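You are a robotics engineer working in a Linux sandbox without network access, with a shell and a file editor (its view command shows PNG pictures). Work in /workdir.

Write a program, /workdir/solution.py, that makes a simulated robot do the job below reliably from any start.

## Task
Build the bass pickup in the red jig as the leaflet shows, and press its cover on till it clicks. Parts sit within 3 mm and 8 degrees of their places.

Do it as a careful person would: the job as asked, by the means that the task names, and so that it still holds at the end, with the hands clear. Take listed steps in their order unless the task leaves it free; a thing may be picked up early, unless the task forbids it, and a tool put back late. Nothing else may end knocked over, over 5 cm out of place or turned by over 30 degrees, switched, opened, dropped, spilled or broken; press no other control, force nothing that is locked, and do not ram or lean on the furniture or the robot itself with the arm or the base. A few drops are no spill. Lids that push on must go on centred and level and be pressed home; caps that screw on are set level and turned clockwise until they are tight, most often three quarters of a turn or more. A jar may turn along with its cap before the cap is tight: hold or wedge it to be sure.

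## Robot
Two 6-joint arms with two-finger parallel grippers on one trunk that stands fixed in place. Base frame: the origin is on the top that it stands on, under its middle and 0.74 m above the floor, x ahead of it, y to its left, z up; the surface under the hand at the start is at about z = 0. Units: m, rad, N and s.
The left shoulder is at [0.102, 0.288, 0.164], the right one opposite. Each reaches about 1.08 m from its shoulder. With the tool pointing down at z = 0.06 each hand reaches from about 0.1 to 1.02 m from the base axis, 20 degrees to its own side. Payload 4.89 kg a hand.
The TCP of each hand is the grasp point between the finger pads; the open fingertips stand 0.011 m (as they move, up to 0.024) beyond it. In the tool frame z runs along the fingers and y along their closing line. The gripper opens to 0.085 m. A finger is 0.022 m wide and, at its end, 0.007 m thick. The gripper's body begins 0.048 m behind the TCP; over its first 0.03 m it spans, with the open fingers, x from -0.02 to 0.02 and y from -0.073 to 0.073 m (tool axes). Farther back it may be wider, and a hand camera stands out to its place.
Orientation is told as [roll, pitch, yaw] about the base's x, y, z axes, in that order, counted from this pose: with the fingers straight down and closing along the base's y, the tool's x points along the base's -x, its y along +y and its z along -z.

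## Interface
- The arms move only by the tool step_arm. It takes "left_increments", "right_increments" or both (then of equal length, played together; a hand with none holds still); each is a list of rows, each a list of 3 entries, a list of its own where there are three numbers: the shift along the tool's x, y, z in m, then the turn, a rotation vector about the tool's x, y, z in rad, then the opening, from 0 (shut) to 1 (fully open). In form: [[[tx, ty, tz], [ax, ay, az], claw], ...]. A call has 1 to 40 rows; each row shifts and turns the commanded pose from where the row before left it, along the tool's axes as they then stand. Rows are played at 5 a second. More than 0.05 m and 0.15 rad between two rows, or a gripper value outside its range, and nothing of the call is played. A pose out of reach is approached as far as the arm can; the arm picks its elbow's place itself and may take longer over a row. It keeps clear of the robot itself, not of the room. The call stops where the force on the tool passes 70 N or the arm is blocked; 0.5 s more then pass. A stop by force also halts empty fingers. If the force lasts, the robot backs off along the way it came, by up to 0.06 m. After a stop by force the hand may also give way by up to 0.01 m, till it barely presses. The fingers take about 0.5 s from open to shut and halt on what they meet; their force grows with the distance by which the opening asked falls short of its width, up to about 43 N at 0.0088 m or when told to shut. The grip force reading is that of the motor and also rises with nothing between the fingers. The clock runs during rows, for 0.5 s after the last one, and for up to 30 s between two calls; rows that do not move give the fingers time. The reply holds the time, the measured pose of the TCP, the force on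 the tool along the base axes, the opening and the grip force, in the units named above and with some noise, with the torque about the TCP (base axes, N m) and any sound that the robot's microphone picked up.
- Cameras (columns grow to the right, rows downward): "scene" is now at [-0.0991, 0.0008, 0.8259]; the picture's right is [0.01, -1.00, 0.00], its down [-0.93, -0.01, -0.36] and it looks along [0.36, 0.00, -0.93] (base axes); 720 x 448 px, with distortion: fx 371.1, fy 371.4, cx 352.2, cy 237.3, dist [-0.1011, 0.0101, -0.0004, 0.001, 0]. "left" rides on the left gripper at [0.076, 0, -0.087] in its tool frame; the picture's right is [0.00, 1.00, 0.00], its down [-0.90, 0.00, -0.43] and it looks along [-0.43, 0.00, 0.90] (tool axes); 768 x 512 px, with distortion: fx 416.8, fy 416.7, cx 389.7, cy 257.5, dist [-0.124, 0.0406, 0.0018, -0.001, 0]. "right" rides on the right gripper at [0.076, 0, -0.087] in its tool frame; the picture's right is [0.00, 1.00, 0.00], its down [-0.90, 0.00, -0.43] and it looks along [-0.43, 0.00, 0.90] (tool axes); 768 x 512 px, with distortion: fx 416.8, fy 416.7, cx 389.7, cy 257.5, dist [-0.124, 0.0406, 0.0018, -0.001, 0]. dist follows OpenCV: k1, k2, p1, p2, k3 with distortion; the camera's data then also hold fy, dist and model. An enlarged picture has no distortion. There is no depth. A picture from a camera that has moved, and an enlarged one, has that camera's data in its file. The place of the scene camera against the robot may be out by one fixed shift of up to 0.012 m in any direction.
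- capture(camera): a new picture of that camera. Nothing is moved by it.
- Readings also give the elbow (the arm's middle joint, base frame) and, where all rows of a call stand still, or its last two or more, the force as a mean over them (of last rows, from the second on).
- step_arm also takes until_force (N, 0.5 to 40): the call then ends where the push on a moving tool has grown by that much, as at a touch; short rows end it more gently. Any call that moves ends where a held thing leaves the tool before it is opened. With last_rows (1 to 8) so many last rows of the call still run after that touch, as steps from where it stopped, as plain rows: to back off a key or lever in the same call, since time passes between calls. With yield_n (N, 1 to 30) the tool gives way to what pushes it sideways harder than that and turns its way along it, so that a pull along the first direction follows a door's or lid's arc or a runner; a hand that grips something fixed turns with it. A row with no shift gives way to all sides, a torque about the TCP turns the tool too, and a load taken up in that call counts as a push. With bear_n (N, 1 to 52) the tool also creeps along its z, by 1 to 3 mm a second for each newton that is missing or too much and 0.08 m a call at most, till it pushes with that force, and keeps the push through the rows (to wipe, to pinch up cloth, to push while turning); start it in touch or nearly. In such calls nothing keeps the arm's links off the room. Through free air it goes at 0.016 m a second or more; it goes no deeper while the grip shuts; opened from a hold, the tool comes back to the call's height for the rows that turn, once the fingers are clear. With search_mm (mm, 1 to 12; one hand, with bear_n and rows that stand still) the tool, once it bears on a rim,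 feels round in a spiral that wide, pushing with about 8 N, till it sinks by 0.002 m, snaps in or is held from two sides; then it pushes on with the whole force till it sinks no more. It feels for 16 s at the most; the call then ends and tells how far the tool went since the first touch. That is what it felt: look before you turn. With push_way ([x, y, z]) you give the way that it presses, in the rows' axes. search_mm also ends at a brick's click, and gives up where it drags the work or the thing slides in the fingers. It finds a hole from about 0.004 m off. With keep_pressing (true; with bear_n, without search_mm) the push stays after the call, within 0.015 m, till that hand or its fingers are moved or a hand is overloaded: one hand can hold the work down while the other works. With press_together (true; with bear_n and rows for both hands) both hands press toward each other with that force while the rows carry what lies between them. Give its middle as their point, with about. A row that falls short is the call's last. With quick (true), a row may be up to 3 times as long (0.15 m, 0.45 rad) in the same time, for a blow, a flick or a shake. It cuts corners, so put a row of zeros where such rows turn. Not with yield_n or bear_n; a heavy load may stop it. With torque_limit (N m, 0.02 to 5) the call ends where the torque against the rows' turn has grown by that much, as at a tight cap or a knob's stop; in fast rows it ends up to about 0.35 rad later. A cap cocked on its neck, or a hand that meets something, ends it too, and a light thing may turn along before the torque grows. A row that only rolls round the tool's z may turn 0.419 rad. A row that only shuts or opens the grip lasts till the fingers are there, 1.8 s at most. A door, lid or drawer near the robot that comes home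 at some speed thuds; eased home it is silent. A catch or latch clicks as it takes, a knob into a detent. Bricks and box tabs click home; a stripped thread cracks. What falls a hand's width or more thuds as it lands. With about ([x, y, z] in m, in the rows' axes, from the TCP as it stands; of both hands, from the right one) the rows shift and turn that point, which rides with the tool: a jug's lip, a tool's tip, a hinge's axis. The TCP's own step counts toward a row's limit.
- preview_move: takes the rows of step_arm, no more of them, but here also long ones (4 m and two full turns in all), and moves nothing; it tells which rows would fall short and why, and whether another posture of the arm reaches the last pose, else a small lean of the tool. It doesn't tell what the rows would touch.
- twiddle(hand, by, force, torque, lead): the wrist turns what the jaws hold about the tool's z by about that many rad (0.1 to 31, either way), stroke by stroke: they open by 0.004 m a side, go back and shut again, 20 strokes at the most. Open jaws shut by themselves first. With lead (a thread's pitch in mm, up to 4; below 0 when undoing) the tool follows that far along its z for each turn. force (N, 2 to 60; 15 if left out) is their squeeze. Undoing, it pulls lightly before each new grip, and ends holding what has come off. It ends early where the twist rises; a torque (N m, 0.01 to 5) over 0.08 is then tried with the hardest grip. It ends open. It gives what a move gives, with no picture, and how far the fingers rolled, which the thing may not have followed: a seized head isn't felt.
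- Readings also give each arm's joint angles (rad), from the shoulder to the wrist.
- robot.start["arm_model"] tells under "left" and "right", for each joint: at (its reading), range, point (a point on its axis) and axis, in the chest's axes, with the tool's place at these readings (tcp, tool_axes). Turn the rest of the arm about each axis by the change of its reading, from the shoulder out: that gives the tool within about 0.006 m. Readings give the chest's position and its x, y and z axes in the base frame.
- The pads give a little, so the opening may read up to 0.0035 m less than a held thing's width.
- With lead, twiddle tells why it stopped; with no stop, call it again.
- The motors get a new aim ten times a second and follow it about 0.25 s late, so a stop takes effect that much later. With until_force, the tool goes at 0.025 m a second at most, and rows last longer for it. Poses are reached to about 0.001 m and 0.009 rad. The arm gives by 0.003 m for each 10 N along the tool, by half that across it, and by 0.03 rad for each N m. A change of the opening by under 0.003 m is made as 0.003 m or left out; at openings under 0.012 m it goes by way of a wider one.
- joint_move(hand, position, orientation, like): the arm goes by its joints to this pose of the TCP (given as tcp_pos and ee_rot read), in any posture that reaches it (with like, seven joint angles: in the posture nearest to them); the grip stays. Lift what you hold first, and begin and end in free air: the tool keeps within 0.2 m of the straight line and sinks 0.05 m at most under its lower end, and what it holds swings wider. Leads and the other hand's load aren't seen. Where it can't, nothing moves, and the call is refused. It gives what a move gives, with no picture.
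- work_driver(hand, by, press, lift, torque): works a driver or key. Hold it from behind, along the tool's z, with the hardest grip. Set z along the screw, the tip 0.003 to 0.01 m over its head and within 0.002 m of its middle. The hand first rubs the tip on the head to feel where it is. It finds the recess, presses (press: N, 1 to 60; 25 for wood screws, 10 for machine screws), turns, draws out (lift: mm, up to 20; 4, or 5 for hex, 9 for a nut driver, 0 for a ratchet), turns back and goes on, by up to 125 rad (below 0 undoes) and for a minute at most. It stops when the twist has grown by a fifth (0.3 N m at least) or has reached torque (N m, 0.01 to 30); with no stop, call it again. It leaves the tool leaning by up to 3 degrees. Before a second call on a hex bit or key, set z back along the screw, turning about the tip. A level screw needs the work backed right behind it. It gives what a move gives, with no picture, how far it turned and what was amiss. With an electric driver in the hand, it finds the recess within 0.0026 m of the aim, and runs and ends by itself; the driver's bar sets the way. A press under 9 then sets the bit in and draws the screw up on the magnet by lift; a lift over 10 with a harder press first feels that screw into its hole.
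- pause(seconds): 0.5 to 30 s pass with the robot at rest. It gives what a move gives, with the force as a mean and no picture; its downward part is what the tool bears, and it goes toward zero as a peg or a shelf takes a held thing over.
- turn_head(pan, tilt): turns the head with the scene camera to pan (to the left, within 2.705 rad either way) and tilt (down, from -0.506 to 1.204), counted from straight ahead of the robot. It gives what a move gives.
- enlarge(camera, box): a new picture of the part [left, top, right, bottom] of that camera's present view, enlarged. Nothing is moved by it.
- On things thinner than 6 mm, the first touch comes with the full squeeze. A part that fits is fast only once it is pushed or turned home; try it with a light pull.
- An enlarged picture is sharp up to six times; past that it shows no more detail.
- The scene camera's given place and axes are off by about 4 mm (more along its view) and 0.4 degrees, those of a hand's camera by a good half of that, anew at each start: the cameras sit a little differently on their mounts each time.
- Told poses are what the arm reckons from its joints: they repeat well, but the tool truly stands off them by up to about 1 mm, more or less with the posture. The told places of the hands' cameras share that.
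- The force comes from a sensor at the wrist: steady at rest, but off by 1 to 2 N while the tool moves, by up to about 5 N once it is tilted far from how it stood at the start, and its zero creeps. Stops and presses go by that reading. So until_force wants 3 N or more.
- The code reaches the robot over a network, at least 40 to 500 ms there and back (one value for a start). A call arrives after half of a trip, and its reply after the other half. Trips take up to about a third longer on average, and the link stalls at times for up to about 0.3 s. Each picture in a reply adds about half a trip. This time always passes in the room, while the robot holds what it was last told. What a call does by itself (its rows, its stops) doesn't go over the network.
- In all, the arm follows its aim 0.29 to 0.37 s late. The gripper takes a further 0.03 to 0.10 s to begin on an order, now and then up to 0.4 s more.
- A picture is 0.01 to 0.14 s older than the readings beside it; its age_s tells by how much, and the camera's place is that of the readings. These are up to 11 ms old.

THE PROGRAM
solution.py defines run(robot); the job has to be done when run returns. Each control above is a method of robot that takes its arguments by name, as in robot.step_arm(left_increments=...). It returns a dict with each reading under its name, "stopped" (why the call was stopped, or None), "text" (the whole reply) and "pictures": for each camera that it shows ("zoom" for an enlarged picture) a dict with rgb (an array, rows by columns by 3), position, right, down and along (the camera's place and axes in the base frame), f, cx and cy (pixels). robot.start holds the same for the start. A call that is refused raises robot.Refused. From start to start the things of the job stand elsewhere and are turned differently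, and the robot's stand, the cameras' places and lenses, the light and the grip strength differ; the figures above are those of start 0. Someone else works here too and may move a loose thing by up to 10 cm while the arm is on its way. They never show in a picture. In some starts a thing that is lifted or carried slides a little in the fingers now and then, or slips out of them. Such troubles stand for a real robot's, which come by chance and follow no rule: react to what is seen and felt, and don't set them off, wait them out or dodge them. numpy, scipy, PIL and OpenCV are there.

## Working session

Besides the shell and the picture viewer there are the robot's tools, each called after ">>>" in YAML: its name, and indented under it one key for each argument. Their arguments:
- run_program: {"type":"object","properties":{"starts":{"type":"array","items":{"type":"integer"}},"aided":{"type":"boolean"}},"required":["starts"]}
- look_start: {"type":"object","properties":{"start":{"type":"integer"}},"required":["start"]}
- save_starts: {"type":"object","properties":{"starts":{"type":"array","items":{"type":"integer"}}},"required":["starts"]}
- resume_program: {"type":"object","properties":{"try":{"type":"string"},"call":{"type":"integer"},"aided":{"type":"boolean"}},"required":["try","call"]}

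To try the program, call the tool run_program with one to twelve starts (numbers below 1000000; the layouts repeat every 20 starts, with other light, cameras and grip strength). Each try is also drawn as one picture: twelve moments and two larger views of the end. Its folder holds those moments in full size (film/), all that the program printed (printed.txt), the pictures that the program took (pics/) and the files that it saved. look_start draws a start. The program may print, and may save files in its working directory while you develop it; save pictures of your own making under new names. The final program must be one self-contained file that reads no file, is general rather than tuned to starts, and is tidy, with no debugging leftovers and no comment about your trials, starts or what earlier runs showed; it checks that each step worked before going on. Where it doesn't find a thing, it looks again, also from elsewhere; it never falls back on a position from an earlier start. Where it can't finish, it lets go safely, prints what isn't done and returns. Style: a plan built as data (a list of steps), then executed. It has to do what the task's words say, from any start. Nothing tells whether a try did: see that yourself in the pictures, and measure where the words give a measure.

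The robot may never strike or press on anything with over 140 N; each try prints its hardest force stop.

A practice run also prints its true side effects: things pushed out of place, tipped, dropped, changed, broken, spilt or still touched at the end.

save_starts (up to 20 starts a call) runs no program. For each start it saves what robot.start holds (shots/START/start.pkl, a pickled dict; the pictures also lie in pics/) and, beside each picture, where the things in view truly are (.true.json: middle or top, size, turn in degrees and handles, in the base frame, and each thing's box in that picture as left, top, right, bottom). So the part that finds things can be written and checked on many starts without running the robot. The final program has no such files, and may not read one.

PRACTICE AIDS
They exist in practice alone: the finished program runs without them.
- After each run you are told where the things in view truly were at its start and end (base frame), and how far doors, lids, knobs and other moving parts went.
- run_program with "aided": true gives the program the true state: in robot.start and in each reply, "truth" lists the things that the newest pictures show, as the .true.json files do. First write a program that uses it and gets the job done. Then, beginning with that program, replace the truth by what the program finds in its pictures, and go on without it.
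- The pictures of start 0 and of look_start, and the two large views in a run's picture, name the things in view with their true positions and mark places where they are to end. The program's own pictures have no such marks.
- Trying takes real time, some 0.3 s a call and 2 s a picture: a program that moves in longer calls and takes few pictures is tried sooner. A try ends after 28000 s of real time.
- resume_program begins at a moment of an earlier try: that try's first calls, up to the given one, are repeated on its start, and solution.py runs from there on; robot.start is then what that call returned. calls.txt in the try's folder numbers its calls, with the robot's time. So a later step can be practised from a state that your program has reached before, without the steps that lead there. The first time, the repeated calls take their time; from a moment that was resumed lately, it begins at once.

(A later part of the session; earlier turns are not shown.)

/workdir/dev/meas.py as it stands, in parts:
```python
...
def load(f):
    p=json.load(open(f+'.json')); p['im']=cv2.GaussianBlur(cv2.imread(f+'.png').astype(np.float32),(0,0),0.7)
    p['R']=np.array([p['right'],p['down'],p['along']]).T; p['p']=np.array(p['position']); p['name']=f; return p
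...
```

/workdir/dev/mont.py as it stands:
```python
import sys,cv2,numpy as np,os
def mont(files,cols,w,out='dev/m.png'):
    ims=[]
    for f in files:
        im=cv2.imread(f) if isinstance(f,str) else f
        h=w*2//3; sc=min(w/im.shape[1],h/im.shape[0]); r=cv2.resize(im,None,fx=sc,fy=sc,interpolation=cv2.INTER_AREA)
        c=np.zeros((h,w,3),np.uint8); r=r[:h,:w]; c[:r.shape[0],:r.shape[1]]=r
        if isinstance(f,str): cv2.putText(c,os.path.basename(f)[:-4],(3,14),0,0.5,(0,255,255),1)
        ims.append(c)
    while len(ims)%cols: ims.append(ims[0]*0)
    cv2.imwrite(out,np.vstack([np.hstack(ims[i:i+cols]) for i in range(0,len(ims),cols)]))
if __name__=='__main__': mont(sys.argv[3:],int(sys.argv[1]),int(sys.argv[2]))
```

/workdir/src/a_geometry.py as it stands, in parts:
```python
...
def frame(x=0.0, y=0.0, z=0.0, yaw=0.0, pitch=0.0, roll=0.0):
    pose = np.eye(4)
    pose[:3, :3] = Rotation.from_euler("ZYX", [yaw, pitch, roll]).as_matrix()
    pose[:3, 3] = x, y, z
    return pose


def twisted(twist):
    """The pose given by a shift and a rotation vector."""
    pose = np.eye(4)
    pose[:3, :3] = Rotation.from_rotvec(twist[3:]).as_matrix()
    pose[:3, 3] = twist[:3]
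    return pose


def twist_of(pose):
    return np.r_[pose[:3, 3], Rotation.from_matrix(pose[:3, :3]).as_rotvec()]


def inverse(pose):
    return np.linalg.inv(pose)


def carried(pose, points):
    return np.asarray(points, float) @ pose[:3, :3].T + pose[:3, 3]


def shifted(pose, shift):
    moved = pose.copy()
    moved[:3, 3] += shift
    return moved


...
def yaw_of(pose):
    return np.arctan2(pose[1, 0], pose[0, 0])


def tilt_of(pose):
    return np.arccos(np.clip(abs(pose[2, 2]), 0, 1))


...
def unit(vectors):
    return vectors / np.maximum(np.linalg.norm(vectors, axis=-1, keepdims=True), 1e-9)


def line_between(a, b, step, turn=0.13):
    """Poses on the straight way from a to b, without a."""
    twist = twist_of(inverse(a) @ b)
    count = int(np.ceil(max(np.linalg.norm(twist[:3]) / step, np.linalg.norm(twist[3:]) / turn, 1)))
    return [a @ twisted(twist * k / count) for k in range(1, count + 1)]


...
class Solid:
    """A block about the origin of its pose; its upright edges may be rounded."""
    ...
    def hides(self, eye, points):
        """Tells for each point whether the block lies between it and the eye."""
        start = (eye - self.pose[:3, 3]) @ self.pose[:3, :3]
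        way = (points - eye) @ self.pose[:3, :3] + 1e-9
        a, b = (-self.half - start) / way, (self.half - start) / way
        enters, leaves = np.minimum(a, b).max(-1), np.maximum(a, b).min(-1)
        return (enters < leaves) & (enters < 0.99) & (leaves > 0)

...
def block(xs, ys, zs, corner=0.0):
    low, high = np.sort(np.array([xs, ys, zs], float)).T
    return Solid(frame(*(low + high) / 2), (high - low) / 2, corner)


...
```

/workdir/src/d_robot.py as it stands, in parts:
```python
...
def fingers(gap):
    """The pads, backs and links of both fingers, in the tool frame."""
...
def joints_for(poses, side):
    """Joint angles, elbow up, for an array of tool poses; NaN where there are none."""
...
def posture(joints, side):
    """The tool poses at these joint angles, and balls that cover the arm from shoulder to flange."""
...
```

View /workdir/dev/m.png

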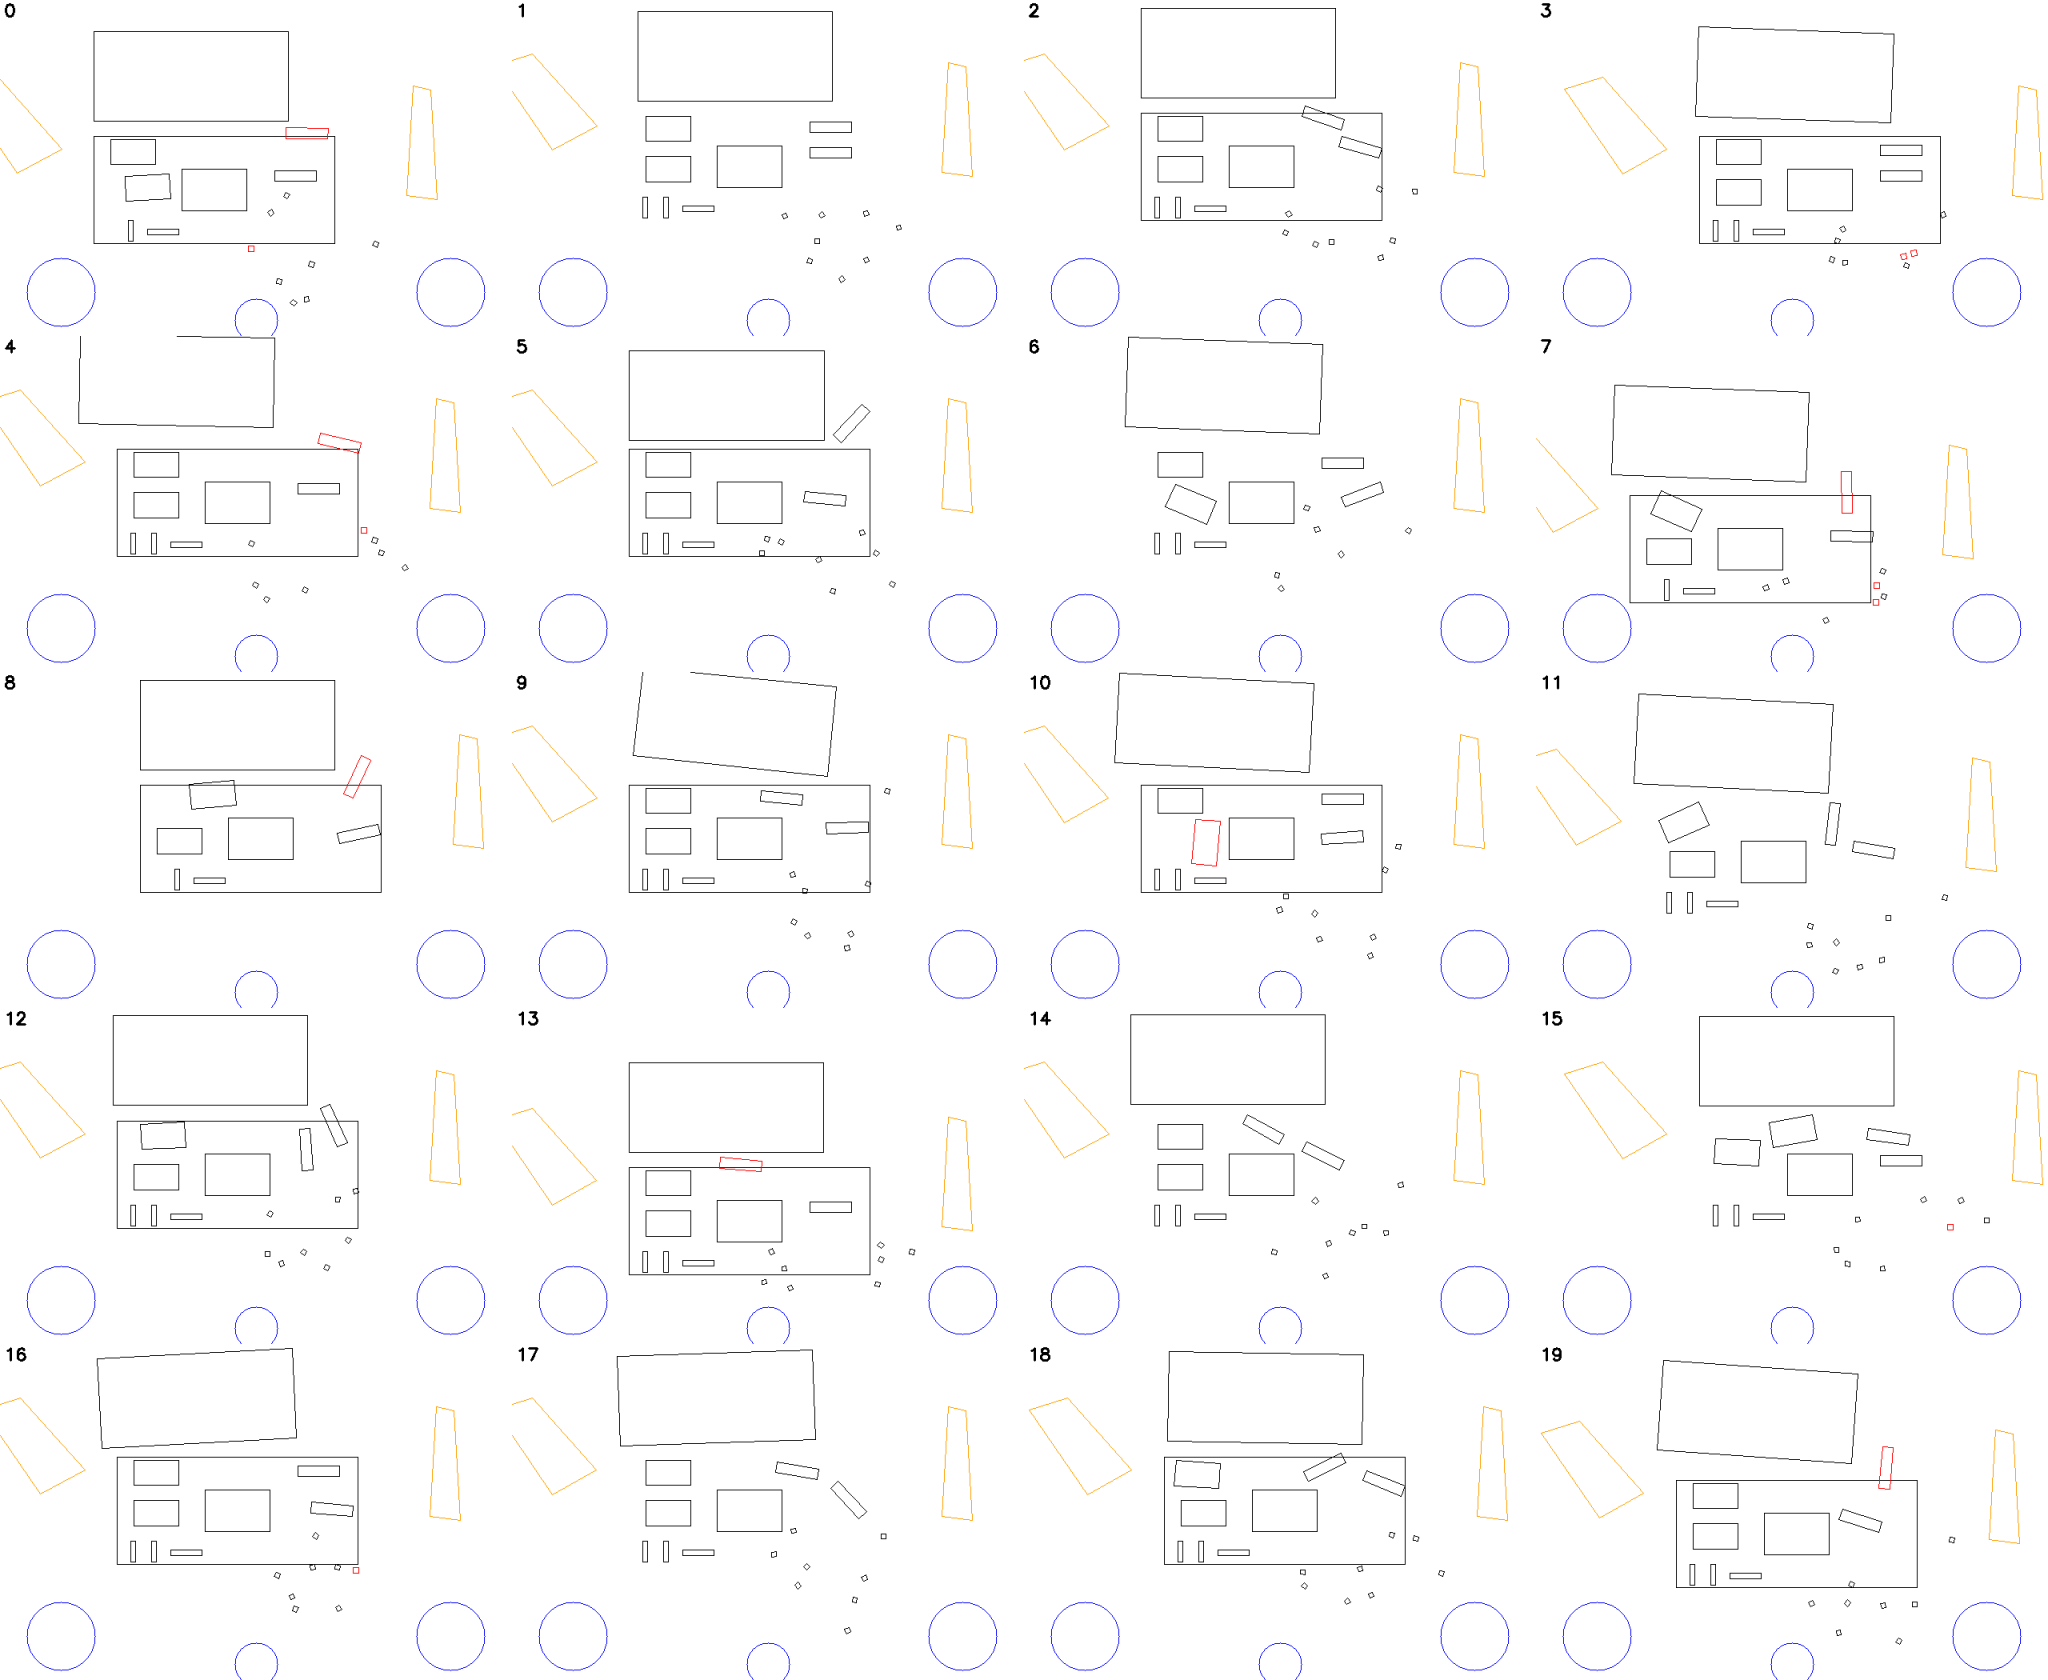

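```bash
cd /workdir && for i in 005_scene 006_zoom 007_zoom; do cat runs/005_start3/pics/$i.json; echo; done; python3 dev/mont.py 3 560 runs/005_start3/pics/013_right.png runs/004_start0/pics/004_left.png runs/004_start0/pics/009_left.png runs/004_start0/pics/012_left.png runs/004_start0/pics/014_left.png runs/004_start0/pics/017_right.png runs/009_start1/pics/084_left.png start0/pics/000_right.png runs/009_start1/film/05_56s.png
```

```text
{"position": [-0.0993, 0.0, 0.8259], "right": [0.0011, -1.0, 0.0], "down": [-0.9319, -0.001, -0.3626], "along": [0.3626, 0.0004, -0.9319], "f": 391.1, "cx": 352.2, "cy": 237.3, "fy": 391.5, "dist": [-0.1011, 0.0101, -0.0004, 0.001, 0], "model": "radial", "age_s": 0.022}
{"position": [-0.0993, 0.0, 0.8259], "right": [0.0011, -1.0, 0.0], "down": [-0.932, -0.001, -0.3626], "along": [0.3626, 0.0004, -0.932], "f": 1494.6, "cx": 801.0, "cy": 503.1, "age_s": 0.035}
{"position": [-0.0993, 0.0, 0.8259], "right": [0.0011, -1.0, 0.0], "down": [-0.932, -0.001, -0.3626], "along": [0.3626, 0.0004, -0.932], "f": 1539.5, "cx": 361.3, "cy": 505.3, "age_s": 0.048}
```

View /workdir/dev/m.png

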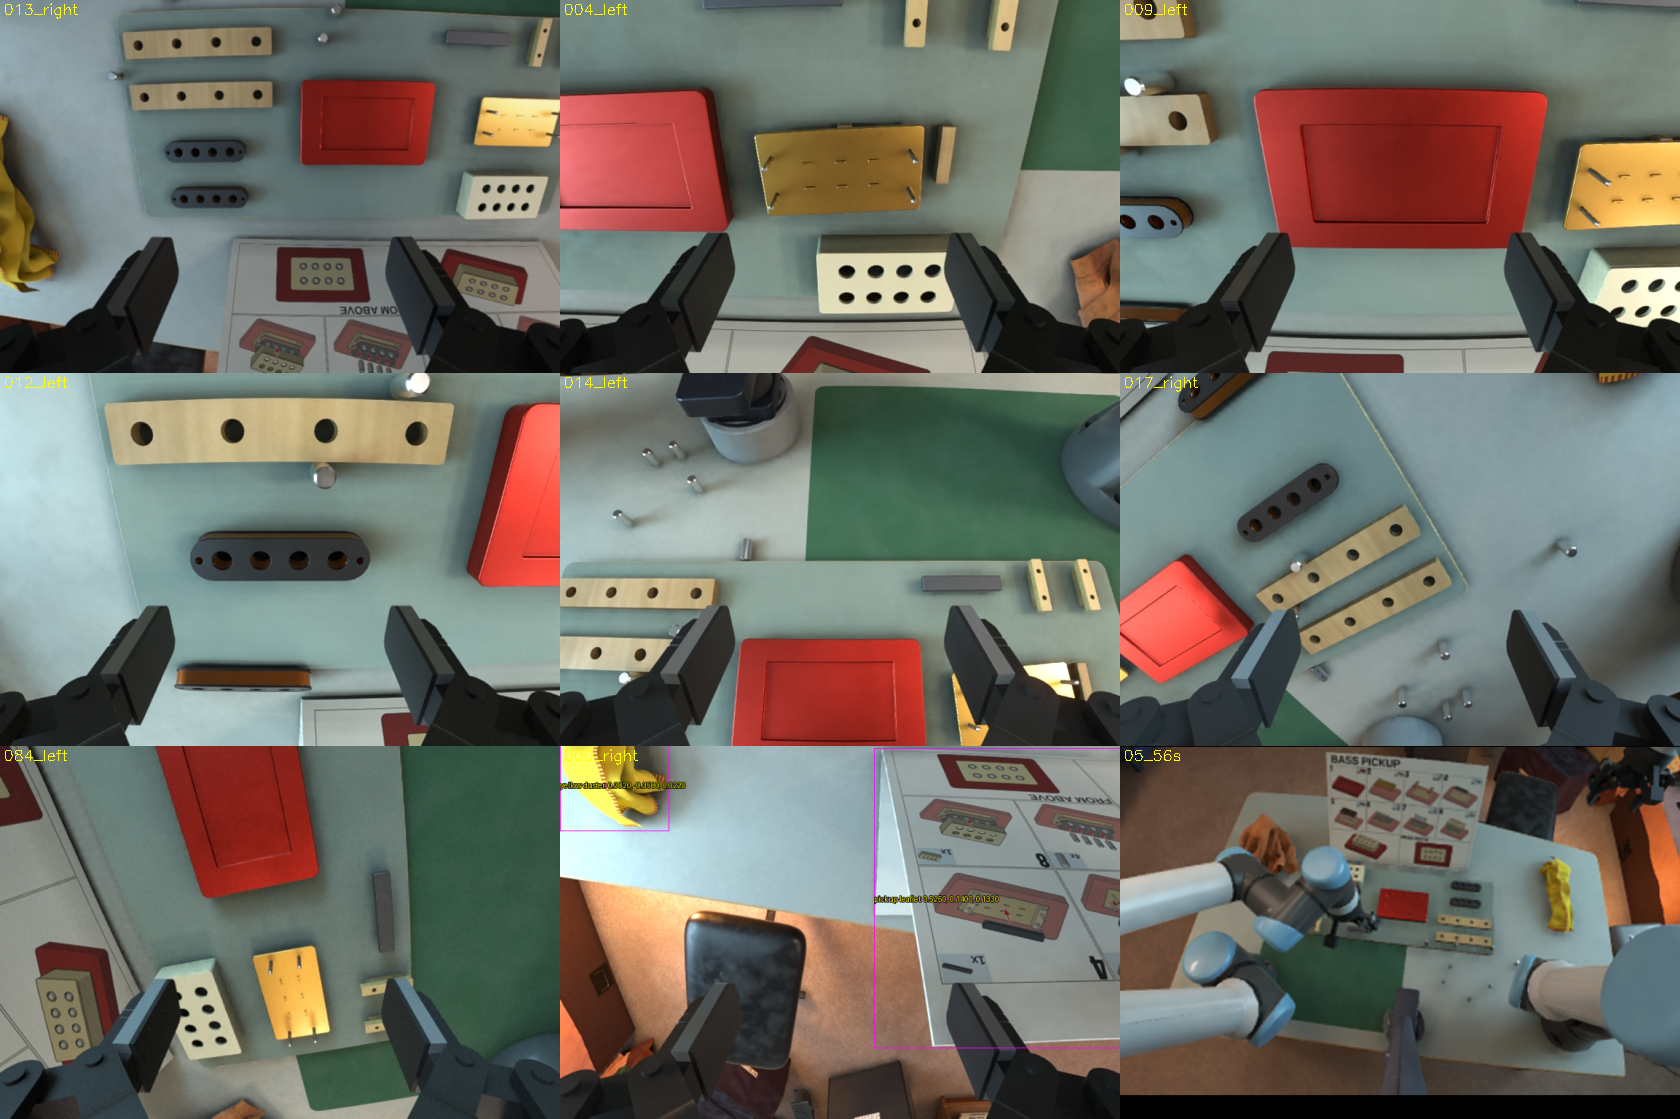

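```bash
cd /workdir && cat > src/b_shapes.py <<'E'


# ---------------------------------------------------------------- what the things look like

def rim(half, corner, z, slopes, at=(0, 0), weight=1.0, spacing=2.5):
    """Edge points round a rounded rectangle: place, tangent, the normals of both faces, weight.

    The slopes tell in degrees how far those normals point upward.
    """
    angles = (np.arange(257) + 0.5) * np.pi / 128
    outward = np.c_[np.cos(angles), np.sin(angles)]
    line = np.sign(outward) * (np.array(half[:2]) - corner) + corner * outward + at
    run = np.r_[0, np.cumsum(np.linalg.norm(np.diff(line, axis=0), axis=1))]
    count = max(4 * round(run[-1] / spacing / 4), 12)
    x, y, angle = (np.interp((np.arange(count) + 0.5) * run[-1] / count, run, v) for v in (*line.T, angles))
    cos, sin, one = np.cos(angle), np.sin(angle), np.ones(count)
    faces = [np.c_[cos * np.cos(s), sin * np.cos(s), one * np.sin(s)] for s in np.radians(slopes)]
    return np.c_[x, y, z * one, -sin, cos, 0 * one, faces[0], faces[1], weight * one]


def ring(radius, z, slopes=(90, 90), at=(0, 0), weight=1.0, spacing=2.0):
    return rim((radius, radius), radius, z, slopes, at, weight, spacing)


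@dataclass(eq=False)
class Shape:
    """A kind of thing, about the middle of its body, with x along its length."""
    name: str
    half: np.ndarray
    corner: float
    rims: np.ndarray
    solids: list

    @property
    def is_round(self):
        return self.half[0] == self.corner

    def edges(self, eye):
        """Places, tangents and weights of the edges that face an eye given in the shape's frame."""
        sight = unit(eye - self.rims[:, :3])
        facing = np.maximum((sight * self.rims[:, 6:9]).sum(1), (sight * self.rims[:, 9:12]).sum(1))
        edges = self.rims[facing > 0.08][:, [0, 1, 2, 3, 4, 5, 12]]
        if self.is_round:
            x, y = unit(eye[:2]) * self.corner
            flanks = [(-y * side, x * side, z, 0, 0, 1, 0.7) for side in (-1, 1) for z in np.linspace(-9, 9, 13)]
            edges = np.vstack([edges, flanks])
        return edges[:, :3], edges[:, 3:6], edges[:, 6]


def prism(name, size, corner, holes=(), marks=(), extras=(), foot_weight=0.3):
    half = np.array(size) / 2
    spacing = max(half[0] / 15, 2.0)
    rims = [rim(half, corner, half[2], (90, 0), spacing=spacing),
            rim(half, corner, -half[2], (0, 0), weight=foot_weight, spacing=spacing),
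            *(ring(radius, half[2], at=(x, y)) for x, y, radius in holes), *marks]
    return Shape(name, half, corner, np.vstack(rims), [Solid(np.eye(4), half, corner), *extras])


PINS = [(x, y) for x in (-40, 40) for y in (-12, 12)]
POLE_XS = (-28.5, -9.5, 9.5, 28.5)
RECESS = 1.5

JIG = prism("jig", (139.0, 89.2, 14), 7, marks=[rim((48.5, 27.5), 1, 7, (90, 90), weight=0.5, spacing=4.5)], foot_weight=0)
PLATE = prism("baseplate", (96, 54, 2.5), 3, marks=[ring(1.5, 18.6, (45, 0), pin, 0.4) for pin in PINS],
              extras=[block((x - 1.5, x + 1.5), (y - 1.5, y + 1.5), (1.25, 19.25), 1.5) for x, y in PINS])
SPACER = prism("spacer", (46, 10, 6), 1.5, holes=[(x, 0, 2.05) for x in (-12, 12)])
BAR = prism("alnico bar", (68, 13, 6), 1)
COIL = prism("coil", (90, 23, 12), 11.5, holes=[(x, 0, 5.2) for x in POLE_XS] + [(x, 0, 2.0) for x in (-40, 40)])
COVER = prism("cover", (96, 54, 22), 4, holes=[(x, y, 5.5) for x in POLE_XS for y in (-12, 12)])
POLE = Shape("pole piece", np.array([4.75, 4.75, 11]), 4.75,
             np.vstack([ring(radius, side * z, side * np.array(slopes), spacing=1.0) for side in (-1, 1)
                        for radius, z, slopes in ((3.75, 11, (90, 45)), (4.75, 10, (45, 0)))]),
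             [Solid(np.eye(4), np.array([4.75, 4.75, 11]), 4.75)])
E
cat > src/c_vision.py <<'E'


# ---------------------------------------------------------------- seeing

class View:
    """An enlarged picture of a hand camera, and what stands in front of its lens."""

    def __init__(self, picture, lens_error, blinds):
        self.told = shifted(np.eye(4), np.multiply(picture["position"], 1000))
        self.told[:3, :3] = Rotation.from_matrix(np.c_[picture["right"], picture["down"], picture["along"]]).as_matrix()
        self.pose, self.blinds = self.told @ lens_error, blinds
        self.focal, self.centre = picture["f"], np.array([picture["cx"], picture["cy"]])
        self.image = np.sqrt(np.asarray(picture["rgb"], np.float32)[..., :3] + 8)

    @property
    def eye(self):
        return self.pose[:3, 3]

    def pixels(self, points):
        seen = (points - self.eye) @ self.pose[:3, :3]
        return seen[..., :2] / np.maximum(seen[..., 2:], 1.0) * self.focal + self.centre

    def scale(self, point):
        """Pixels per mm at a point."""
        return self.focal / max((point - self.eye) @ self.pose[:3, 2], 1.0)

    def shows(self, points, hiders=()):
        pixels = self.pixels(points)
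        shown = (pixels > 4).all(-1) & (pixels < np.array(self.image.shape[1::-1]) - 5).all(-1)
        for solid in (*self.blinds, *hiders):
            shown &= ~solid.hides(self.eye, points)
        return shown

    def colours(self, points, blur):
        """The colours on a two-way array of points, blurred by so many mm."""
        pixels = max(0.6, blur * self.scale(points.reshape(-1, 3).mean(0)))
        image = cv2.GaussianBlur(self.image, (0, 0), min(pixels, 12))
        return cv2.remap(image, self.pixels(points).astype(np.float32), None, cv2.INTER_LINEAR,
                         borderMode=cv2.BORDER_REPLICATE)


@dataclass
class Edges:
    """Model edge points, and the offsets and strengths of the picture's edges across each."""
    points: np.ndarray
    normals: np.ndarray
    weights: np.ndarray
    offsets: np.ndarray
    strengths: np.ndarray

    def support(self, shifts, width):
        return self.strengths * np.exp(-0.5 * ((shifts[..., None] - self.offsets) / width) ** 2)

    def nearest(self, shifts, width):
        """The offset of the edge that suits each shifted point best, and how well it does."""
        support = self.support(shifts, width)
        return self.offsets[np.arange(len(shifts)), support.argmax(1)], support.max(1)


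def edges_in(view, shape, pose, reach, hiders):
    points, tangents, weights = shape.edges(carried(inverse(pose), view.eye))
    points, tangents = carried(pose, points), tangents @ pose[:3, :3].T
    normals = np.cross(unit(points - view.eye), tangents)
    usable = view.shows(points, hiders) & (np.linalg.norm(normals, axis=1) > 0.25) & (weights > 0)
    if not usable.any():
        return np.zeros((0, 3)), np.zeros((0, 3)), np.zeros(0), np.zeros((0, 4)), np.zeros((0, 4))
    points, tangents, normals = points[usable], tangents[usable], unit(normals[usable])
    step = max(0.5 / view.scale(pose[:3, 3]), 0.08, reach / 40)
    across = step * np.arange(-int(reach / step) - 3, int(reach / step) + 4)
    lines = points[:, None] + normals[:, None] * across[:, None]
    aside = tangents[:, None] * max(3 * step, 0.35)
    strips = view.colours(np.concatenate([lines - aside, lines, lines + aside]), 1.4 * step)
    strips = strips.reshape(3, len(points), -1, 3)
    profile = strips.mean(0)
    slope = np.linalg.norm(profile[:, 3:] - profile[:, :-3] + profile[:, 2:-1] - profile[:, 1:-2], axis=2)
    slant = np.linalg.norm(strips[2] - strips[0], axis=2)[:, 2:-3]
    before, peak, after = slope[:, :-2], slope[:, 1:-1], slope[:, 2:]
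    contrast = np.maximum(peak - 0.5 * slant, 0) * ((peak >= before) & (peak > after))
    strengths = contrast ** 2 / (contrast ** 2 + 0.35 ** 2) * (0.6 + 0.4 * contrast / (contrast.max(1, keepdims=True) + 1e-6))
    offsets = across[2:-3] + step * (0.5 + 0.5 * (before - after) / np.minimum(before - 2 * peak + after, -1e-6))
    best = np.argsort(-strengths, axis=1)[:, :4]
    return points, normals, weights[usable], np.take_along_axis(offsets, best, 1), np.take_along_axis(strengths, best, 1)


def edges_of(views, shape, pose, reach, hiders=()):
    return Edges(*map(np.concatenate, zip(*(edges_in(view, shape, pose, reach, hiders) for view in views))))


@dataclass
class Match:
    """Where a shape fits, and the share of its visible edges that the pictures bear out."""
    pose: np.ndarray
    score: float


def best_guess(edges, levers, spread, width):
    """A broad random search for the twist that lays the most model points on edges."""
    dice = np.random.default_rng(0)
    mean, root = np.zeros(6), np.diag(spread)
    for blur in np.geomspace(max(width, 0.3 * np.abs(levers * spread).sum(1).mean()), width, 9):
        twists = mean + dice.standard_normal((260, 6)) @ root.T
        twists[0] = mean
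        merit = edges.support(twists @ levers.T, blur).max(2) @ edges.weights / edges.weights.sum()
        elite = twists[np.argsort(0.006 * ((twists / spread) ** 2).sum(1) - merit)[:26]]
        mean, root = elite.mean(0), np.linalg.cholesky(1.2 * np.cov(elite.T) + np.diag(0.01 * spread) ** 2)
    return mean


def fit(shape, guess, views, spread, hiders=(), axes=np.eye(3)):
    """Lays a shape's edges on the pictures. The spread tells how far the guess may be out,
    along and about the given axes."""
    spread, twist = np.array(spread, float), np.zeros(6)
    grain = max(0.2, 0.75 / np.mean([view.scale(guess[:3, 3]) for view in views]))
    first_reach = np.clip(2.5 * spread[:3].max() + 1.5 * spread[3:].max() * shape.half.max(), 5 * grain, 14)

    def posed():
        pose = shifted(guess, axes @ twist[:3])
        pose[:3, :3] = Rotation.from_rotvec(axes @ twist[3:]).as_matrix() @ guess[:3, :3]
        return pose

    for stage, reach in enumerate((first_reach, 8 * grain, 4 * grain)):
        pose = posed()
        edges = edges_of(views, shape, pose, reach, hiders)
        if edges.weights.sum() < 10:
            return Match(guess, 0.0)
        levers = np.c_[edges.normals @ axes, np.cross(edges.points - pose[:3, 3], edges.normals) @ axes]
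        step = best_guess(edges, levers, spread, 1.5 * grain) if stage == 0 else np.zeros(6)
        for _ in range(5):
            offsets, support = edges.nearest(levers @ step, grain * (1.0 if stage == 2 else 1.5))
            trust = support * edges.weights * 6 * len(views) / (edges.weights.sum() * grain ** 2 / 4)
            step = np.linalg.solve(levers.T * trust @ levers + np.diag(spread ** -2.0),
                                   levers.T * trust @ offsets - twist / spread ** 2)
        twist += step
    return Match(posed(), edges.nearest(levers @ step, 1.3 * grain)[1] @ edges.weights / edges.weights.sum())


def lens_error_from(views, shape, poses):
    """How a camera sits off its told place, from views of one level thing that was fitted in each."""
    found = []
    for view, pose in zip(views, poses):
        edges = edges_of([view], shape, pose, 1.5)
        offsets, support = edges.nearest(np.zeros(len(edges.points)), 0.35)
        seen = carried(inverse(view.pose), edges.points + edges.normals * offsets[:, None])
        found.append((view.told, carried(inverse(pose), edges.points), seen, edges.normals @ view.pose[:3, :3],
                      np.sqrt(support * edges.weights * 8 / edges.weights.sum()) / 0.1))

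    def misfit(unknown):
        error, pose = twisted(unknown[:6]), frame(*unknown[6:])
        gaps = [((carried(inverse(told @ error) @ pose, model) - seen) * normals).sum(1) * trust
                for told, model, seen, normals, trust in found]
        return np.concatenate(gaps + [unknown[:6] / (2, 2, 2, 0.005, 0.005, 0.005)])

    start = np.r_[np.zeros(6), poses[0][:3, 3], yaw_of(poses[0])]
    solved = least_squares(misfit, start, x_scale=[1, 1, 1, 0.01, 0.01, 0.01, 1, 1, 1, 0.01]).x
    return twisted(solved[:6]), frame(*solved[6:])
E
cat > dev/load.py <<'E'
import glob,json,os,pickle,sys,time
for _f in sorted(glob.glob('/workdir/src/*.py')): exec(compile(open(_f).read(),_f,'exec'))
sys.path.insert(0,'/workdir/dev'); from mont import mont
np.set_printoptions(precision=2,suppress=True,linewidth=200)
def pic(f):
    p=json.load(open(f+'.json')); p['rgb']=cv2.imread(f+'.png')[...,::-1]; return p
def view_of(f,err=np.eye(4),gap=85.2):
    v=View(pic(f),err,[]); T=v.told@inverse(LENS); v.blinds=[Solid(T@s.pose,s.half+2) for s in fingers(gap)]; v.name=f; return v
def six(p): return np.r_[p[:3,3],np.degrees(Rotation.from_matrix(p[:3,:3]).as_euler('ZYX'))]
def bgr(v): return np.ascontiguousarray(np.clip(v.image**2-8,0,255).astype(np.uint8)[...,::-1])
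def overlay(v,shape,pose,im=None,col=(0,255,0),hiders=(),r=18):
    im=bgr(v) if im is None else im
    P,_,w=shape.edges(carried(inverse(pose),v.eye)); P=carried(pose,P[w>0])
    for u in v.pixels(P[v.shows(P,hiders)]): cv2.circle(im,(int(u[0]*16),int(u[1]*16)),r,col,-1,16,4)
    return im
E
cat > dev/t_fit.py <<'E'
exec(open('dev/load.py').read())
D='runs/009_start1/pics/%03d_zoom'
vs=[view_of(D%k) for k in (5,7,10,12,15,17,20)]
g=frame(330,40,16,np.pi/2); t=time.time()
ms=[fit(JIG,g,[v],[3,3,2,.005,.005,.02]) for v in vs]; print(time.time()-t)
for m in ms: print(six(m.pose),round(m.score,2))
err,jig=lens_error_from(vs,JIG,[m.pose for m in ms]); print(twist_of(err)*[1,1,1,1e3,1e3,1e3],six(jig))
vs=[view_of(D%k,err) for k in (5,7,10,12,15,17,20)]
for v in vs: m=fit(JIG,jig,[v],[1,1,.5,.001,.001,.01]); print(six(m.pose),round(m.score,2))
ims=[overlay(vs[0],JIG,jig)]
for sh,ks,g,e in ((PLATE,(22,25,27),(-5,175,18.25,90),err),(SPACER,(30,32,35),(-88,180,20,0),err),(BAR,(37,40,42),(-90,110,20,90),err),(COVER,(45,47,50),(82,175,20,90),err),(COIL,(55,57,60),(30,-175,15,90),np.eye(4)),(POLE,(62,65,67),(-106,-76,20,0),np.eye(4))):
    G=frame(jig[0,3]+g[0],jig[1,3]+g[1],jig[2,3]-16+g[2],np.radians(g[3])); V=[view_of(D%k,e) for k in ks]; print(sh.name)
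    for vv in [[v] for v in V]+[V]:
        m=fit(sh,G,vv,[2,2,.5 if len(vv)==1 else 2,.003,.003,.03]); print('  ',six(m.pose)-six(G),round(m.score,2))
    ims.append(overlay(V[1],sh,m.pose))
RACK=prism('rack',(160,28,14),2,holes=[(x,0,5.2) for x in(-64,-21.3,21.3,64)])
V=[view_of(D%k) for k in (70,72,75)]
for x in (-30,-85):
    m=fit(RACK,frame(330+x,40-170,16,np.pi/2),V,[5,5,3,.003,.003,.01]); print(six(m.pose),m.score)
    ims.append(overlay(V[0],RACK,m.pose))
mont(ims,3,640)
E
python3 dev/t_fit.py
```

```text
0.19476890563964844
[329.86  38.51  13.9   90.01   0.07   0.06] 0.92
[330.45  38.77  13.27  90.06   0.07   0.1 ] 0.89
[330.99  40.15  13.93  90.04  -0.02   0.06] 0.87
[330.22  41.53  13.77  89.98   0.01  -0.04] 0.85
[329.25  38.72  13.67  90.04   0.02   0.01] 0.9
[328.39  39.51  13.68  90.01  -0.02   0.04] 0.91
[330.25  38.4   13.52  90.07   0.07   0.37] 0.85
[ 1.47  0.28 -1.41  0.89 -0.78  8.15] [329.6   40.06  14.93  89.56   0.     0.  ]
[329.38  39.9   15.14  89.53  -0.     0.01] 0.91
[329.87  40.06  14.52  89.58   0.     0.01] 0.88
[329.53  40.09  15.17  89.58  -0.01   0.01] 0.86
[329.59  40.17  14.98  89.47   0.    -0.  ] 0.85
[329.6   40.    15.05  89.57   0.     0.  ] 0.9
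[329.69  40.13  14.95  89.57  -0.01  -0.  ] 0.91
[330.08  40.17  14.22  89.54   0.     0.02] 0.85
baseplate
   [-0.43  0.31 -0.36 -0.41  0.01 -0.  ] 0.87
   [ 0.73  0.06 -0.33 -0.26 -0.01  0.08] 0.77
   [ 0.42  1.4  -1.32 -0.49 -0.07  0.03] 0.77
   [ 0.07  0.21 -0.01 -0.46 -0.03 -0.14] 0.68
spacer
   [-0.28  0.44 -0.07 -0.4  -0.   -0.01] 0.83
   [ 0.66 -0.36 -0.39 -0.22  0.03  0.01] 0.75
   [ 0.27  0.94 -0.48 -0.39  0.01 -0.04] 0.8
   [-0.06  0.14  0.72 -0.55  0.06 -0.04] 0.65
alnico bar
   [-0.07 -0.06 -0.68 -0.39 -0.    0.01] 0.79
   [ 1.1  -0.05 -0.28 -0.51 -0.02 -0.01] 0.57
   [-0.39  0.23  0.12 -0.4   0.03 -0.01] 0.8
   [-0.04  0.03  0.04 -0.48 -0.03 -0.  ] 0.61
cover
   [ 0.48 -0.06 -0.42 -0.45 -0.01  0.02] 0.87
   [ 0.32 -0.15 -0.44 -0.46 -0.    0.07] 0.85
   [ 0.32  0.4  -0.5  -0.39  0.02  0.03] 0.86
   [ 0.34 -0.06 -0.3  -0.41 -0.05  0.09] 0.8
coil
   [-0.63 -1.02  0.36 -0.18  0.01 -0.  ] 0.55
   [-1.19 -0.78  0.69  0.01  0.02 -0.06] 0.63
   [-0.63  0.48  0.74 -0.03 -0.09 -0.  ] 0.63
   [-1.12 -0.56  0.76  0.03 -0.01 -0.05] 0.55
pole piece
   [-0.74  0.12  0.26  0.   -0.   -0.  ] 0.81
   [-0.73 -0.08  0.29 -0.    0.06 -0.01] 0.74
   [-0.37  0.21  0.3   0.03  0.03 -0.06] 0.79
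   [-0.59  0.02  0.35 -0.2  -0.05 -0.04] 0.67
[ 300.14 -134.45    9.42   89.89   -0.01    0.09] 0.4190363135920875
[ 246.35 -132.95    8.92   89.91    0.07   -0.01] 0.37631213068033964
```

```bash
cd /workdir && python3 - <<'E'
import re
s=open('src/c_vision.py').read()
s=s[:s.index('def lens_error_from')]+'''def lens_error_from(views, poses):
    """How a camera sits off its told place, and where a level thing is that was fitted in each view."""
    sightings = [(view.told, inverse(view.pose) @ pose) for view, pose in zip(views, poses)]

    def misfit(unknown):
        error, pose = twisted(unknown[:6]), frame(*unknown[6:])
        gaps = [twist_of(inverse(pose) @ told @ error @ seen) / (0.25, 0.25, 0.4, 0.006, 0.006, 0.002)
                for told, seen in sightings]
        return np.concatenate(gaps + [unknown[:6] / (1.5, 1.5, 1.5, 0.003, 0.003, 0.003)])

    start = np.r_[np.zeros(6), poses[0][:3, 3], yaw_of(poses[0])]
    solved = least_squares(misfit, start, x_scale=[1, 1, 1, 0.01, 0.01, 0.01, 1, 1, 1, 0.01]).x
    return twisted(solved[:6]), frame(*solved[6:])


def edge_field(view, centre, span, pitch):
    """The edge directions, as doubled angles, on a level square about the centre; and where it shows."""
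    run = np.arange(-span, span, pitch)
    points = centre + np.stack([*np.meshgrid(run, run), np.zeros((len(run), len(run)))], -1)
    colours = view.colours(points, 0.5 * pitch)
    slopes = cv2.Sobel(colours, cv2.CV_32F, 1, 0) + 1j * cv2.Sobel(colours, cv2.CV_32F, 0, 1)
    coarse = view.shows(points[::4, ::4]).astype(np.uint8)
    shown = cv2.erode(np.kron(coarse, np.ones((4, 4), np.uint8))[:len(run), :len(run)], np.ones((5, 5))) > 0
    return points, shown * (slopes ** 2).sum(2) / ((np.abs(slopes) ** 2).sum(2) + 1.5 ** 2), shown


def sweep(view, shape, upright, centre, span, pitch, least):
    """Poses, best first, at which the outline of a shape from above shows near the centre.

    The shape stands as in the pose upright, turned by any angle.
    """
    places, tangents, weights = shape.edges(carried(inverse(upright), (0.01, 0, 1e4)))
    places, tangents = carried(upright, places), tangents @ upright[:3, :3].T
    flat = np.abs(tangents[:, 2]) < 0.8
    spots, turns, weights = places[flat, :2] @ (1, 1j), tangents[flat, :2] @ (1, 1j), weights[flat]
    radius, top = np.abs(spots).max(), np.median(places[flat, 2])
    points, field, _ = edge_field(view, centre + (0, 0, top), span + radius + 2, pitch)
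    size = fft.next_fast_len(len(points))
    spectrum = fft.fft2(field.astype(np.complex64), (size, size))
    stands_round = shape.is_round and tilt_of(upright) < 0.1
    yaws = np.linspace(0, np.pi, 1 if stands_round else int(2.2 * radius / pitch), endpoint=False)
    best, best_yaw = np.zeros(field.shape), np.zeros(field.shape)
    for yaw in yaws:
        cells = np.round(spots * np.exp(1j * yaw) / pitch)
        stencil = np.zeros((size, size), np.complex64)
        np.add.at(stencil, (cells.imag.astype(int), cells.real.astype(int)),
                  -weights * (turns / np.abs(turns) * np.exp(1j * yaw)) ** 2 / weights.sum())
        merit = fft.ifft2(spectrum * np.conj(fft.fft2(stencil))).real[:len(points), :len(points)]
        best, best_yaw = np.maximum(best, merit), np.where(merit > best, yaw, best_yaw)
    best[np.abs(points[..., :2] - centre[:2]).max(2) > span] = 0
    peaks = (best > least) & (best >= cv2.dilate(best, np.ones((int(8 / pitch) + 1,) * 2)))
    order = np.argsort(-best[peaks])
    return [Match(frame(x, y, centre[2], yaw) @ upright, merit)
            for (x, y, _), yaw, merit in zip(points[peaks][order], best_yaw[peaks][order], best[peaks][order])]
'''
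open('src/c_vision.py','w').write(s)
E
cat > src/e_arm.py <<'E'


# ---------------------------------------------------------------- driving an arm

class Arm:
    """One arm: its readings, the pose that it was last told to take, and its camera."""

    def __init__(self, robot, name):
        self.robot, self.name, self.side = robot, name, 1 if name == "left" else -1
        self.optics = robot.start["pictures"][name]
        self.lens_error = np.eye(4)
        self.read(robot.start)
        self.aim, self.width = self.pose, FULL_GAP

    def read(self, reply):
        roll, pitch, yaw = reply[f"{self.name}_ee_rot"]
        self.pose = frame(*np.multiply(reply[f"{self.name}_tcp_pos"], 1000), yaw, pitch, roll) @ DOWN
        self.gap = 1000 * reply[f"{self.name}_finger_gap"]
        self.force = np.array(reply[f"{self.name}_wrist_force"])
        self.joints = np.delete(reply[f"{self.name}_joint angles"], 2)
        self.stopped, self.report = reply.get("stopped"), reply.get("text", "")

    def increments(self, poses):
        steps = [twist_of(inverse(a) @ b) for a, b in zip([self.aim, *poses], poses)]
        rows = [[(step[:3] / 1000).tolist(), step[3:].tolist(), min(self.width / FULL_GAP, 1.0)] for step in steps]
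        return {f"{self.name}_increments": rows}

    def can_play(self, poses):
        """Asks the robot whether it reaches all of these poses."""
        sample = [poses[k] for k in np.unique(np.linspace(0, len(poses) - 1, 36).round().astype(int))]
        try:
            return "fall short" not in self.robot.preview_move(**self.increments(sample))["text"]
        except self.robot.Refused:
            return False

    def play(self, poses, **options):
        """Goes through the poses; tells whether it came to the last one."""
        for first in range(0, len(poses), 40):
            batch = poses[first:first + 40]
            self.read(self.robot.step_arm(**self.increments(batch), **options))
            miss = twist_of(inverse(batch[-1]) @ self.pose)
            if self.stopped or np.linalg.norm(miss[:3]) > 4 or np.linalg.norm(miss[3:]) > 0.04:
                self.aim = self.pose
                return False
            self.aim = batch[-1] @ twisted(miss * (0.5, 0.5, 0.5, 0.2, 0.2, 0.2) * (not options))
        return True

    def move(self, pose, step=20):
        return self.play([*line_between(self.aim, pose, step), pose])

    def feel(self, pose, force=4):
        """Goes slowly toward the pose; tells whether it touched something on the way."""
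        return not self.play(line_between(self.aim, pose, 5), until_force=force)

    def grip(self, width):
        self.width = float(np.clip(width, 0, FULL_GAP))
        self.play([self.aim] * 3)

    def photograph(self, points):
        """An enlarged picture that takes in the points."""
        optics = self.optics
        height, width = np.shape(optics["rgb"])[:2]
        seen = carried(inverse(self.pose @ LENS), points)
        slopes = np.clip(seen[:, :2] / np.maximum(seen[:, 2:], 1), -1.2, 1.2)
        squares, (k1, k2) = (slopes ** 2).sum(1, keepdims=True), optics.get("dist", (0, 0))[:2]
        pixels = slopes * (1 + k1 * squares + k2 * squares ** 2) * optics["f"] + (optics["cx"], optics["cy"])
        low, high = np.clip([pixels.min(0) - 10, pixels.max(0) + 10], 0, (width, height))
        size = np.array([width, height]) * max(((high - low) / (width, height)).max(), 1 / 5)
        corner = np.clip((low + high - size) / 2, 0, (width, height) - size)
        reply = self.robot.enlarge(camera=self.name, box=[int(v) for v in (*corner, *(corner + size))])
        blinds = [Solid(self.pose @ solid.pose, solid.half + 1.2) for solid in fingers(round(self.gap))]
        return View(reply["pictures"]["zoom"], self.lens_error, blinds)
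E
cat > dev/build.py <<'E'
import glob,sys
src=''.join(open(f).read() for f in sorted(glob.glob('/workdir/src/*.py')))
for extra in sys.argv[1:]: src+='\n\n'+open('/workdir/dev/'+extra+'.py').read()
open('/workdir/solution.py','w').write(src); compile(src,'solution.py','exec'); print(len(src.splitlines()),'lines')
E
cat > dev/x_self.py <<'E'
import pickle
def run(robot):
    print([k for k in robot.start], [k for k in robot.start['pictures']['left']])
    L,R=Arm(robot,'left'),Arm(robot,'right')
    for a in (L,R):
        a.move(shifted(a.pose,(0,0,360-a.pose[2,3])),40); a.move(frame(550,a.side*400,400)@DOWN,40)
    L.move(frame(420,520,300)@DOWN,40)
    R.move(frame(300,-200,300)@DOWN,40)
    rng=np.random.default_rng(1); out=[]
    while len(out)<500:
        r=rng.uniform(110,270); a=rng.uniform(-0.2,1.6)
        p=np.array([60+r*np.cos(a),-420+r*np.sin(a),rng.choice([25,25,60,130,220])])
        T=frame(*p,yaw=rng.uniform(-np.pi,np.pi),pitch=rng.choice([0,0.25,-0.25,0.5,-0.5,0.9]))@DOWN
        q=joints_for(T,-1)[0]
        if not((q>JOINT_LOW)&(q<JOINT_HIGH+[0,0,.2,0,0,0])).all(): continue
        q0=joints_for(R.pose,-1)[0]; q1=q0.copy(); q1[5]=q[5]
        way=list(posture(np.vstack([np.linspace(q0,q1,4)[1:],np.linspace(q1,q,8)[1:]]),-1)[0])
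        R.width=float(rng.choice([20,85]))
        try: t=robot.preview_move(**R.increments(way))['text']
        except robot.Refused as e: t='REF '+str(e)
        out.append((np.array(way),R.width,t))
    pickle.dump(out,open('self.pkl','wb'))
    R.width=85
    print(R.joints,joints_for(R.pose,-1))
    for a in (L,R):
        a.move(frame(300,a.side*150,330,pitch=0.25)@DOWN,40); a.photograph(np.array([[0,-300,0],[600,300,0.],[0,300,0],[600,-300,0]]))
        a.move(frame(520,a.side*120,380,yaw=a.side*-1.2,pitch=0.1)@DOWN,40); a.photograph(np.array([[0,-300,0],[900,300,0.],[0,300,0],[900,-300,0]]))
        a.move(frame(520,a.side*420,330,yaw=a.side*-1.57,pitch=-0.4)@DOWN,40); a.photograph(np.array([[0,-300,0],[900,300,0.],[0,300,0],[900,-300,0],[500,0,500]]))
        a.move(frame(420,a.side*520,300)@DOWN,40)
E
python3 dev/build.py x_self
```

```text
620 lines
```

>>> run_program:
  starts: [1]

```text
start 1: the program ran to its end; ended at 147 s after 520 calls; force stops 0; side effects: none; picture: runs/011_start1/film.png
truly, at the start (base frame, m): brass baseplate middle [0.325, 0.215, 0.027], turned -90.0 degrees; maple spacer middle [0.242, 0.265, 0.02], turned -90.0 degrees; maple spacer middle [0.242, 0.22, 0.02], turned -90.0 degrees; alnico bar middle [0.24, 0.15, 0.02], turned -90.0 degrees; wound coil middle [0.415, -0.135, 0.015], turned -90.0 degrees; wound coil middle [0.36, -0.135, 0.015], turned -90.0 degrees; pole piece middle [0.226, -0.116, 0.02], turned 126.0 degrees; pole piece middle [0.127, -0.09, 0.011], turned -104.0 degrees; pole piece middle [0.129, -0.212, 0.011], turned -69.0 degrees; pole piece middle [0.23, -0.212, 0.02], turned -74.0 degrees; pole piece middle [0.17, -0.106, 0.011], turned -175.0 degrees; pole piece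 middle [0.224, -0.036, 0.02], turned 24.0 degrees; pole piece middle [0.088, -0.159, 0.011], turned 131.0 degrees; pickup cover middle [0.412, 0.215, 0.02], turned -90.0 degrees; pickup leaflet middle [0.568, 0.071, 0.133], turned -90.0 degrees; yellow duster middle [0.432, -0.408, 0.022], its own corners [[0.554, -0.389, 0.021], [0.492, -0.415, 0.0], [0.324, -0.393, 0.002], [0.299, -0.414, 0.025]], 20% lying open
truly, at the end (base frame, m): brass baseplate middle [0.325, 0.215, 0.027], turned -90.0 degrees; maple spacer middle [0.242, 0.265, 0.02], turned -90.0 degrees; maple spacer middle [0.242, 0.22, 0.02], turned -90.0 degrees; alnico bar middle [0.24, 0.15, 0.02], turned -90.0 degrees; wound coil middle [0.415, -0.135, 0.015], turned -90.0 degrees; wound coil middle [0.36, -0.135, 0.015], turned -90.0 degrees; pole piece middle [0.226, -0.116, 0.02], turned 126.0 degrees; pole piece middle [0.127, -0.09, 0.011], turned -104.0 degrees; pole piece middle [0.129, -0.212, 0.011], turned -69.0 degrees; pole piece middle [0.23, -0.212, 0.02], turned -74.0 degrees; pole piece middle [0.17, -0.106, 0.011], turned -175.0 degrees; pole piece middle [0.224, -0.036, 0.02], turned 24.0 degrees; pole piece middle [0.199, -0.282, 0.011], turned -81.0 degrees; pole piece middle [0.088, -0.159, 0.011], turned 131.0 degrees; pickup cover middle [0.412, 0.215, 0.02], turned -90.0 degrees; orange t-shirt middle [0.479, 0.482, 0.037], its own corners (two of the hem, then the upper outer ends) [[0.488, 0.566, 0.002], [0.505, 0.474, 0.002], [0.378, 0.465, 0.001], [0.553, 0.54, 0.001]], the middle of its top edge [0.416, 0.387, 0.002], 17% lying open
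['stopped', 'text', 'time_s', 'left_tcp_pos', 'left_ee_rot', 'left_wrist_force', 'left_moment', 'left_finger_gap', 'left_grasp_force', 'left_joint angles', 'left_elbow', 'right_tcp_pos', 'right_ee_rot', 'right_wrist_force', 'right_moment', 'right_finger_gap', 'right_grasp_force', 'right_joint angles', 'right_elbow', 'chest position', 'chest axes', 'head pan, tilt', 'pictures', 'arm_model'] ['position', 'right', 'down', 'along', 'f', 'cx', 'cy', 'fy', 'dist', 'model', 'age_s', 'rgb']
[ 0.321 -0.471  2.044  1.571  1.573  0.321] [[ 0.32223595 -0.47158629  2.04413257  1.57127952  1.57459044  0.32223836]]
```

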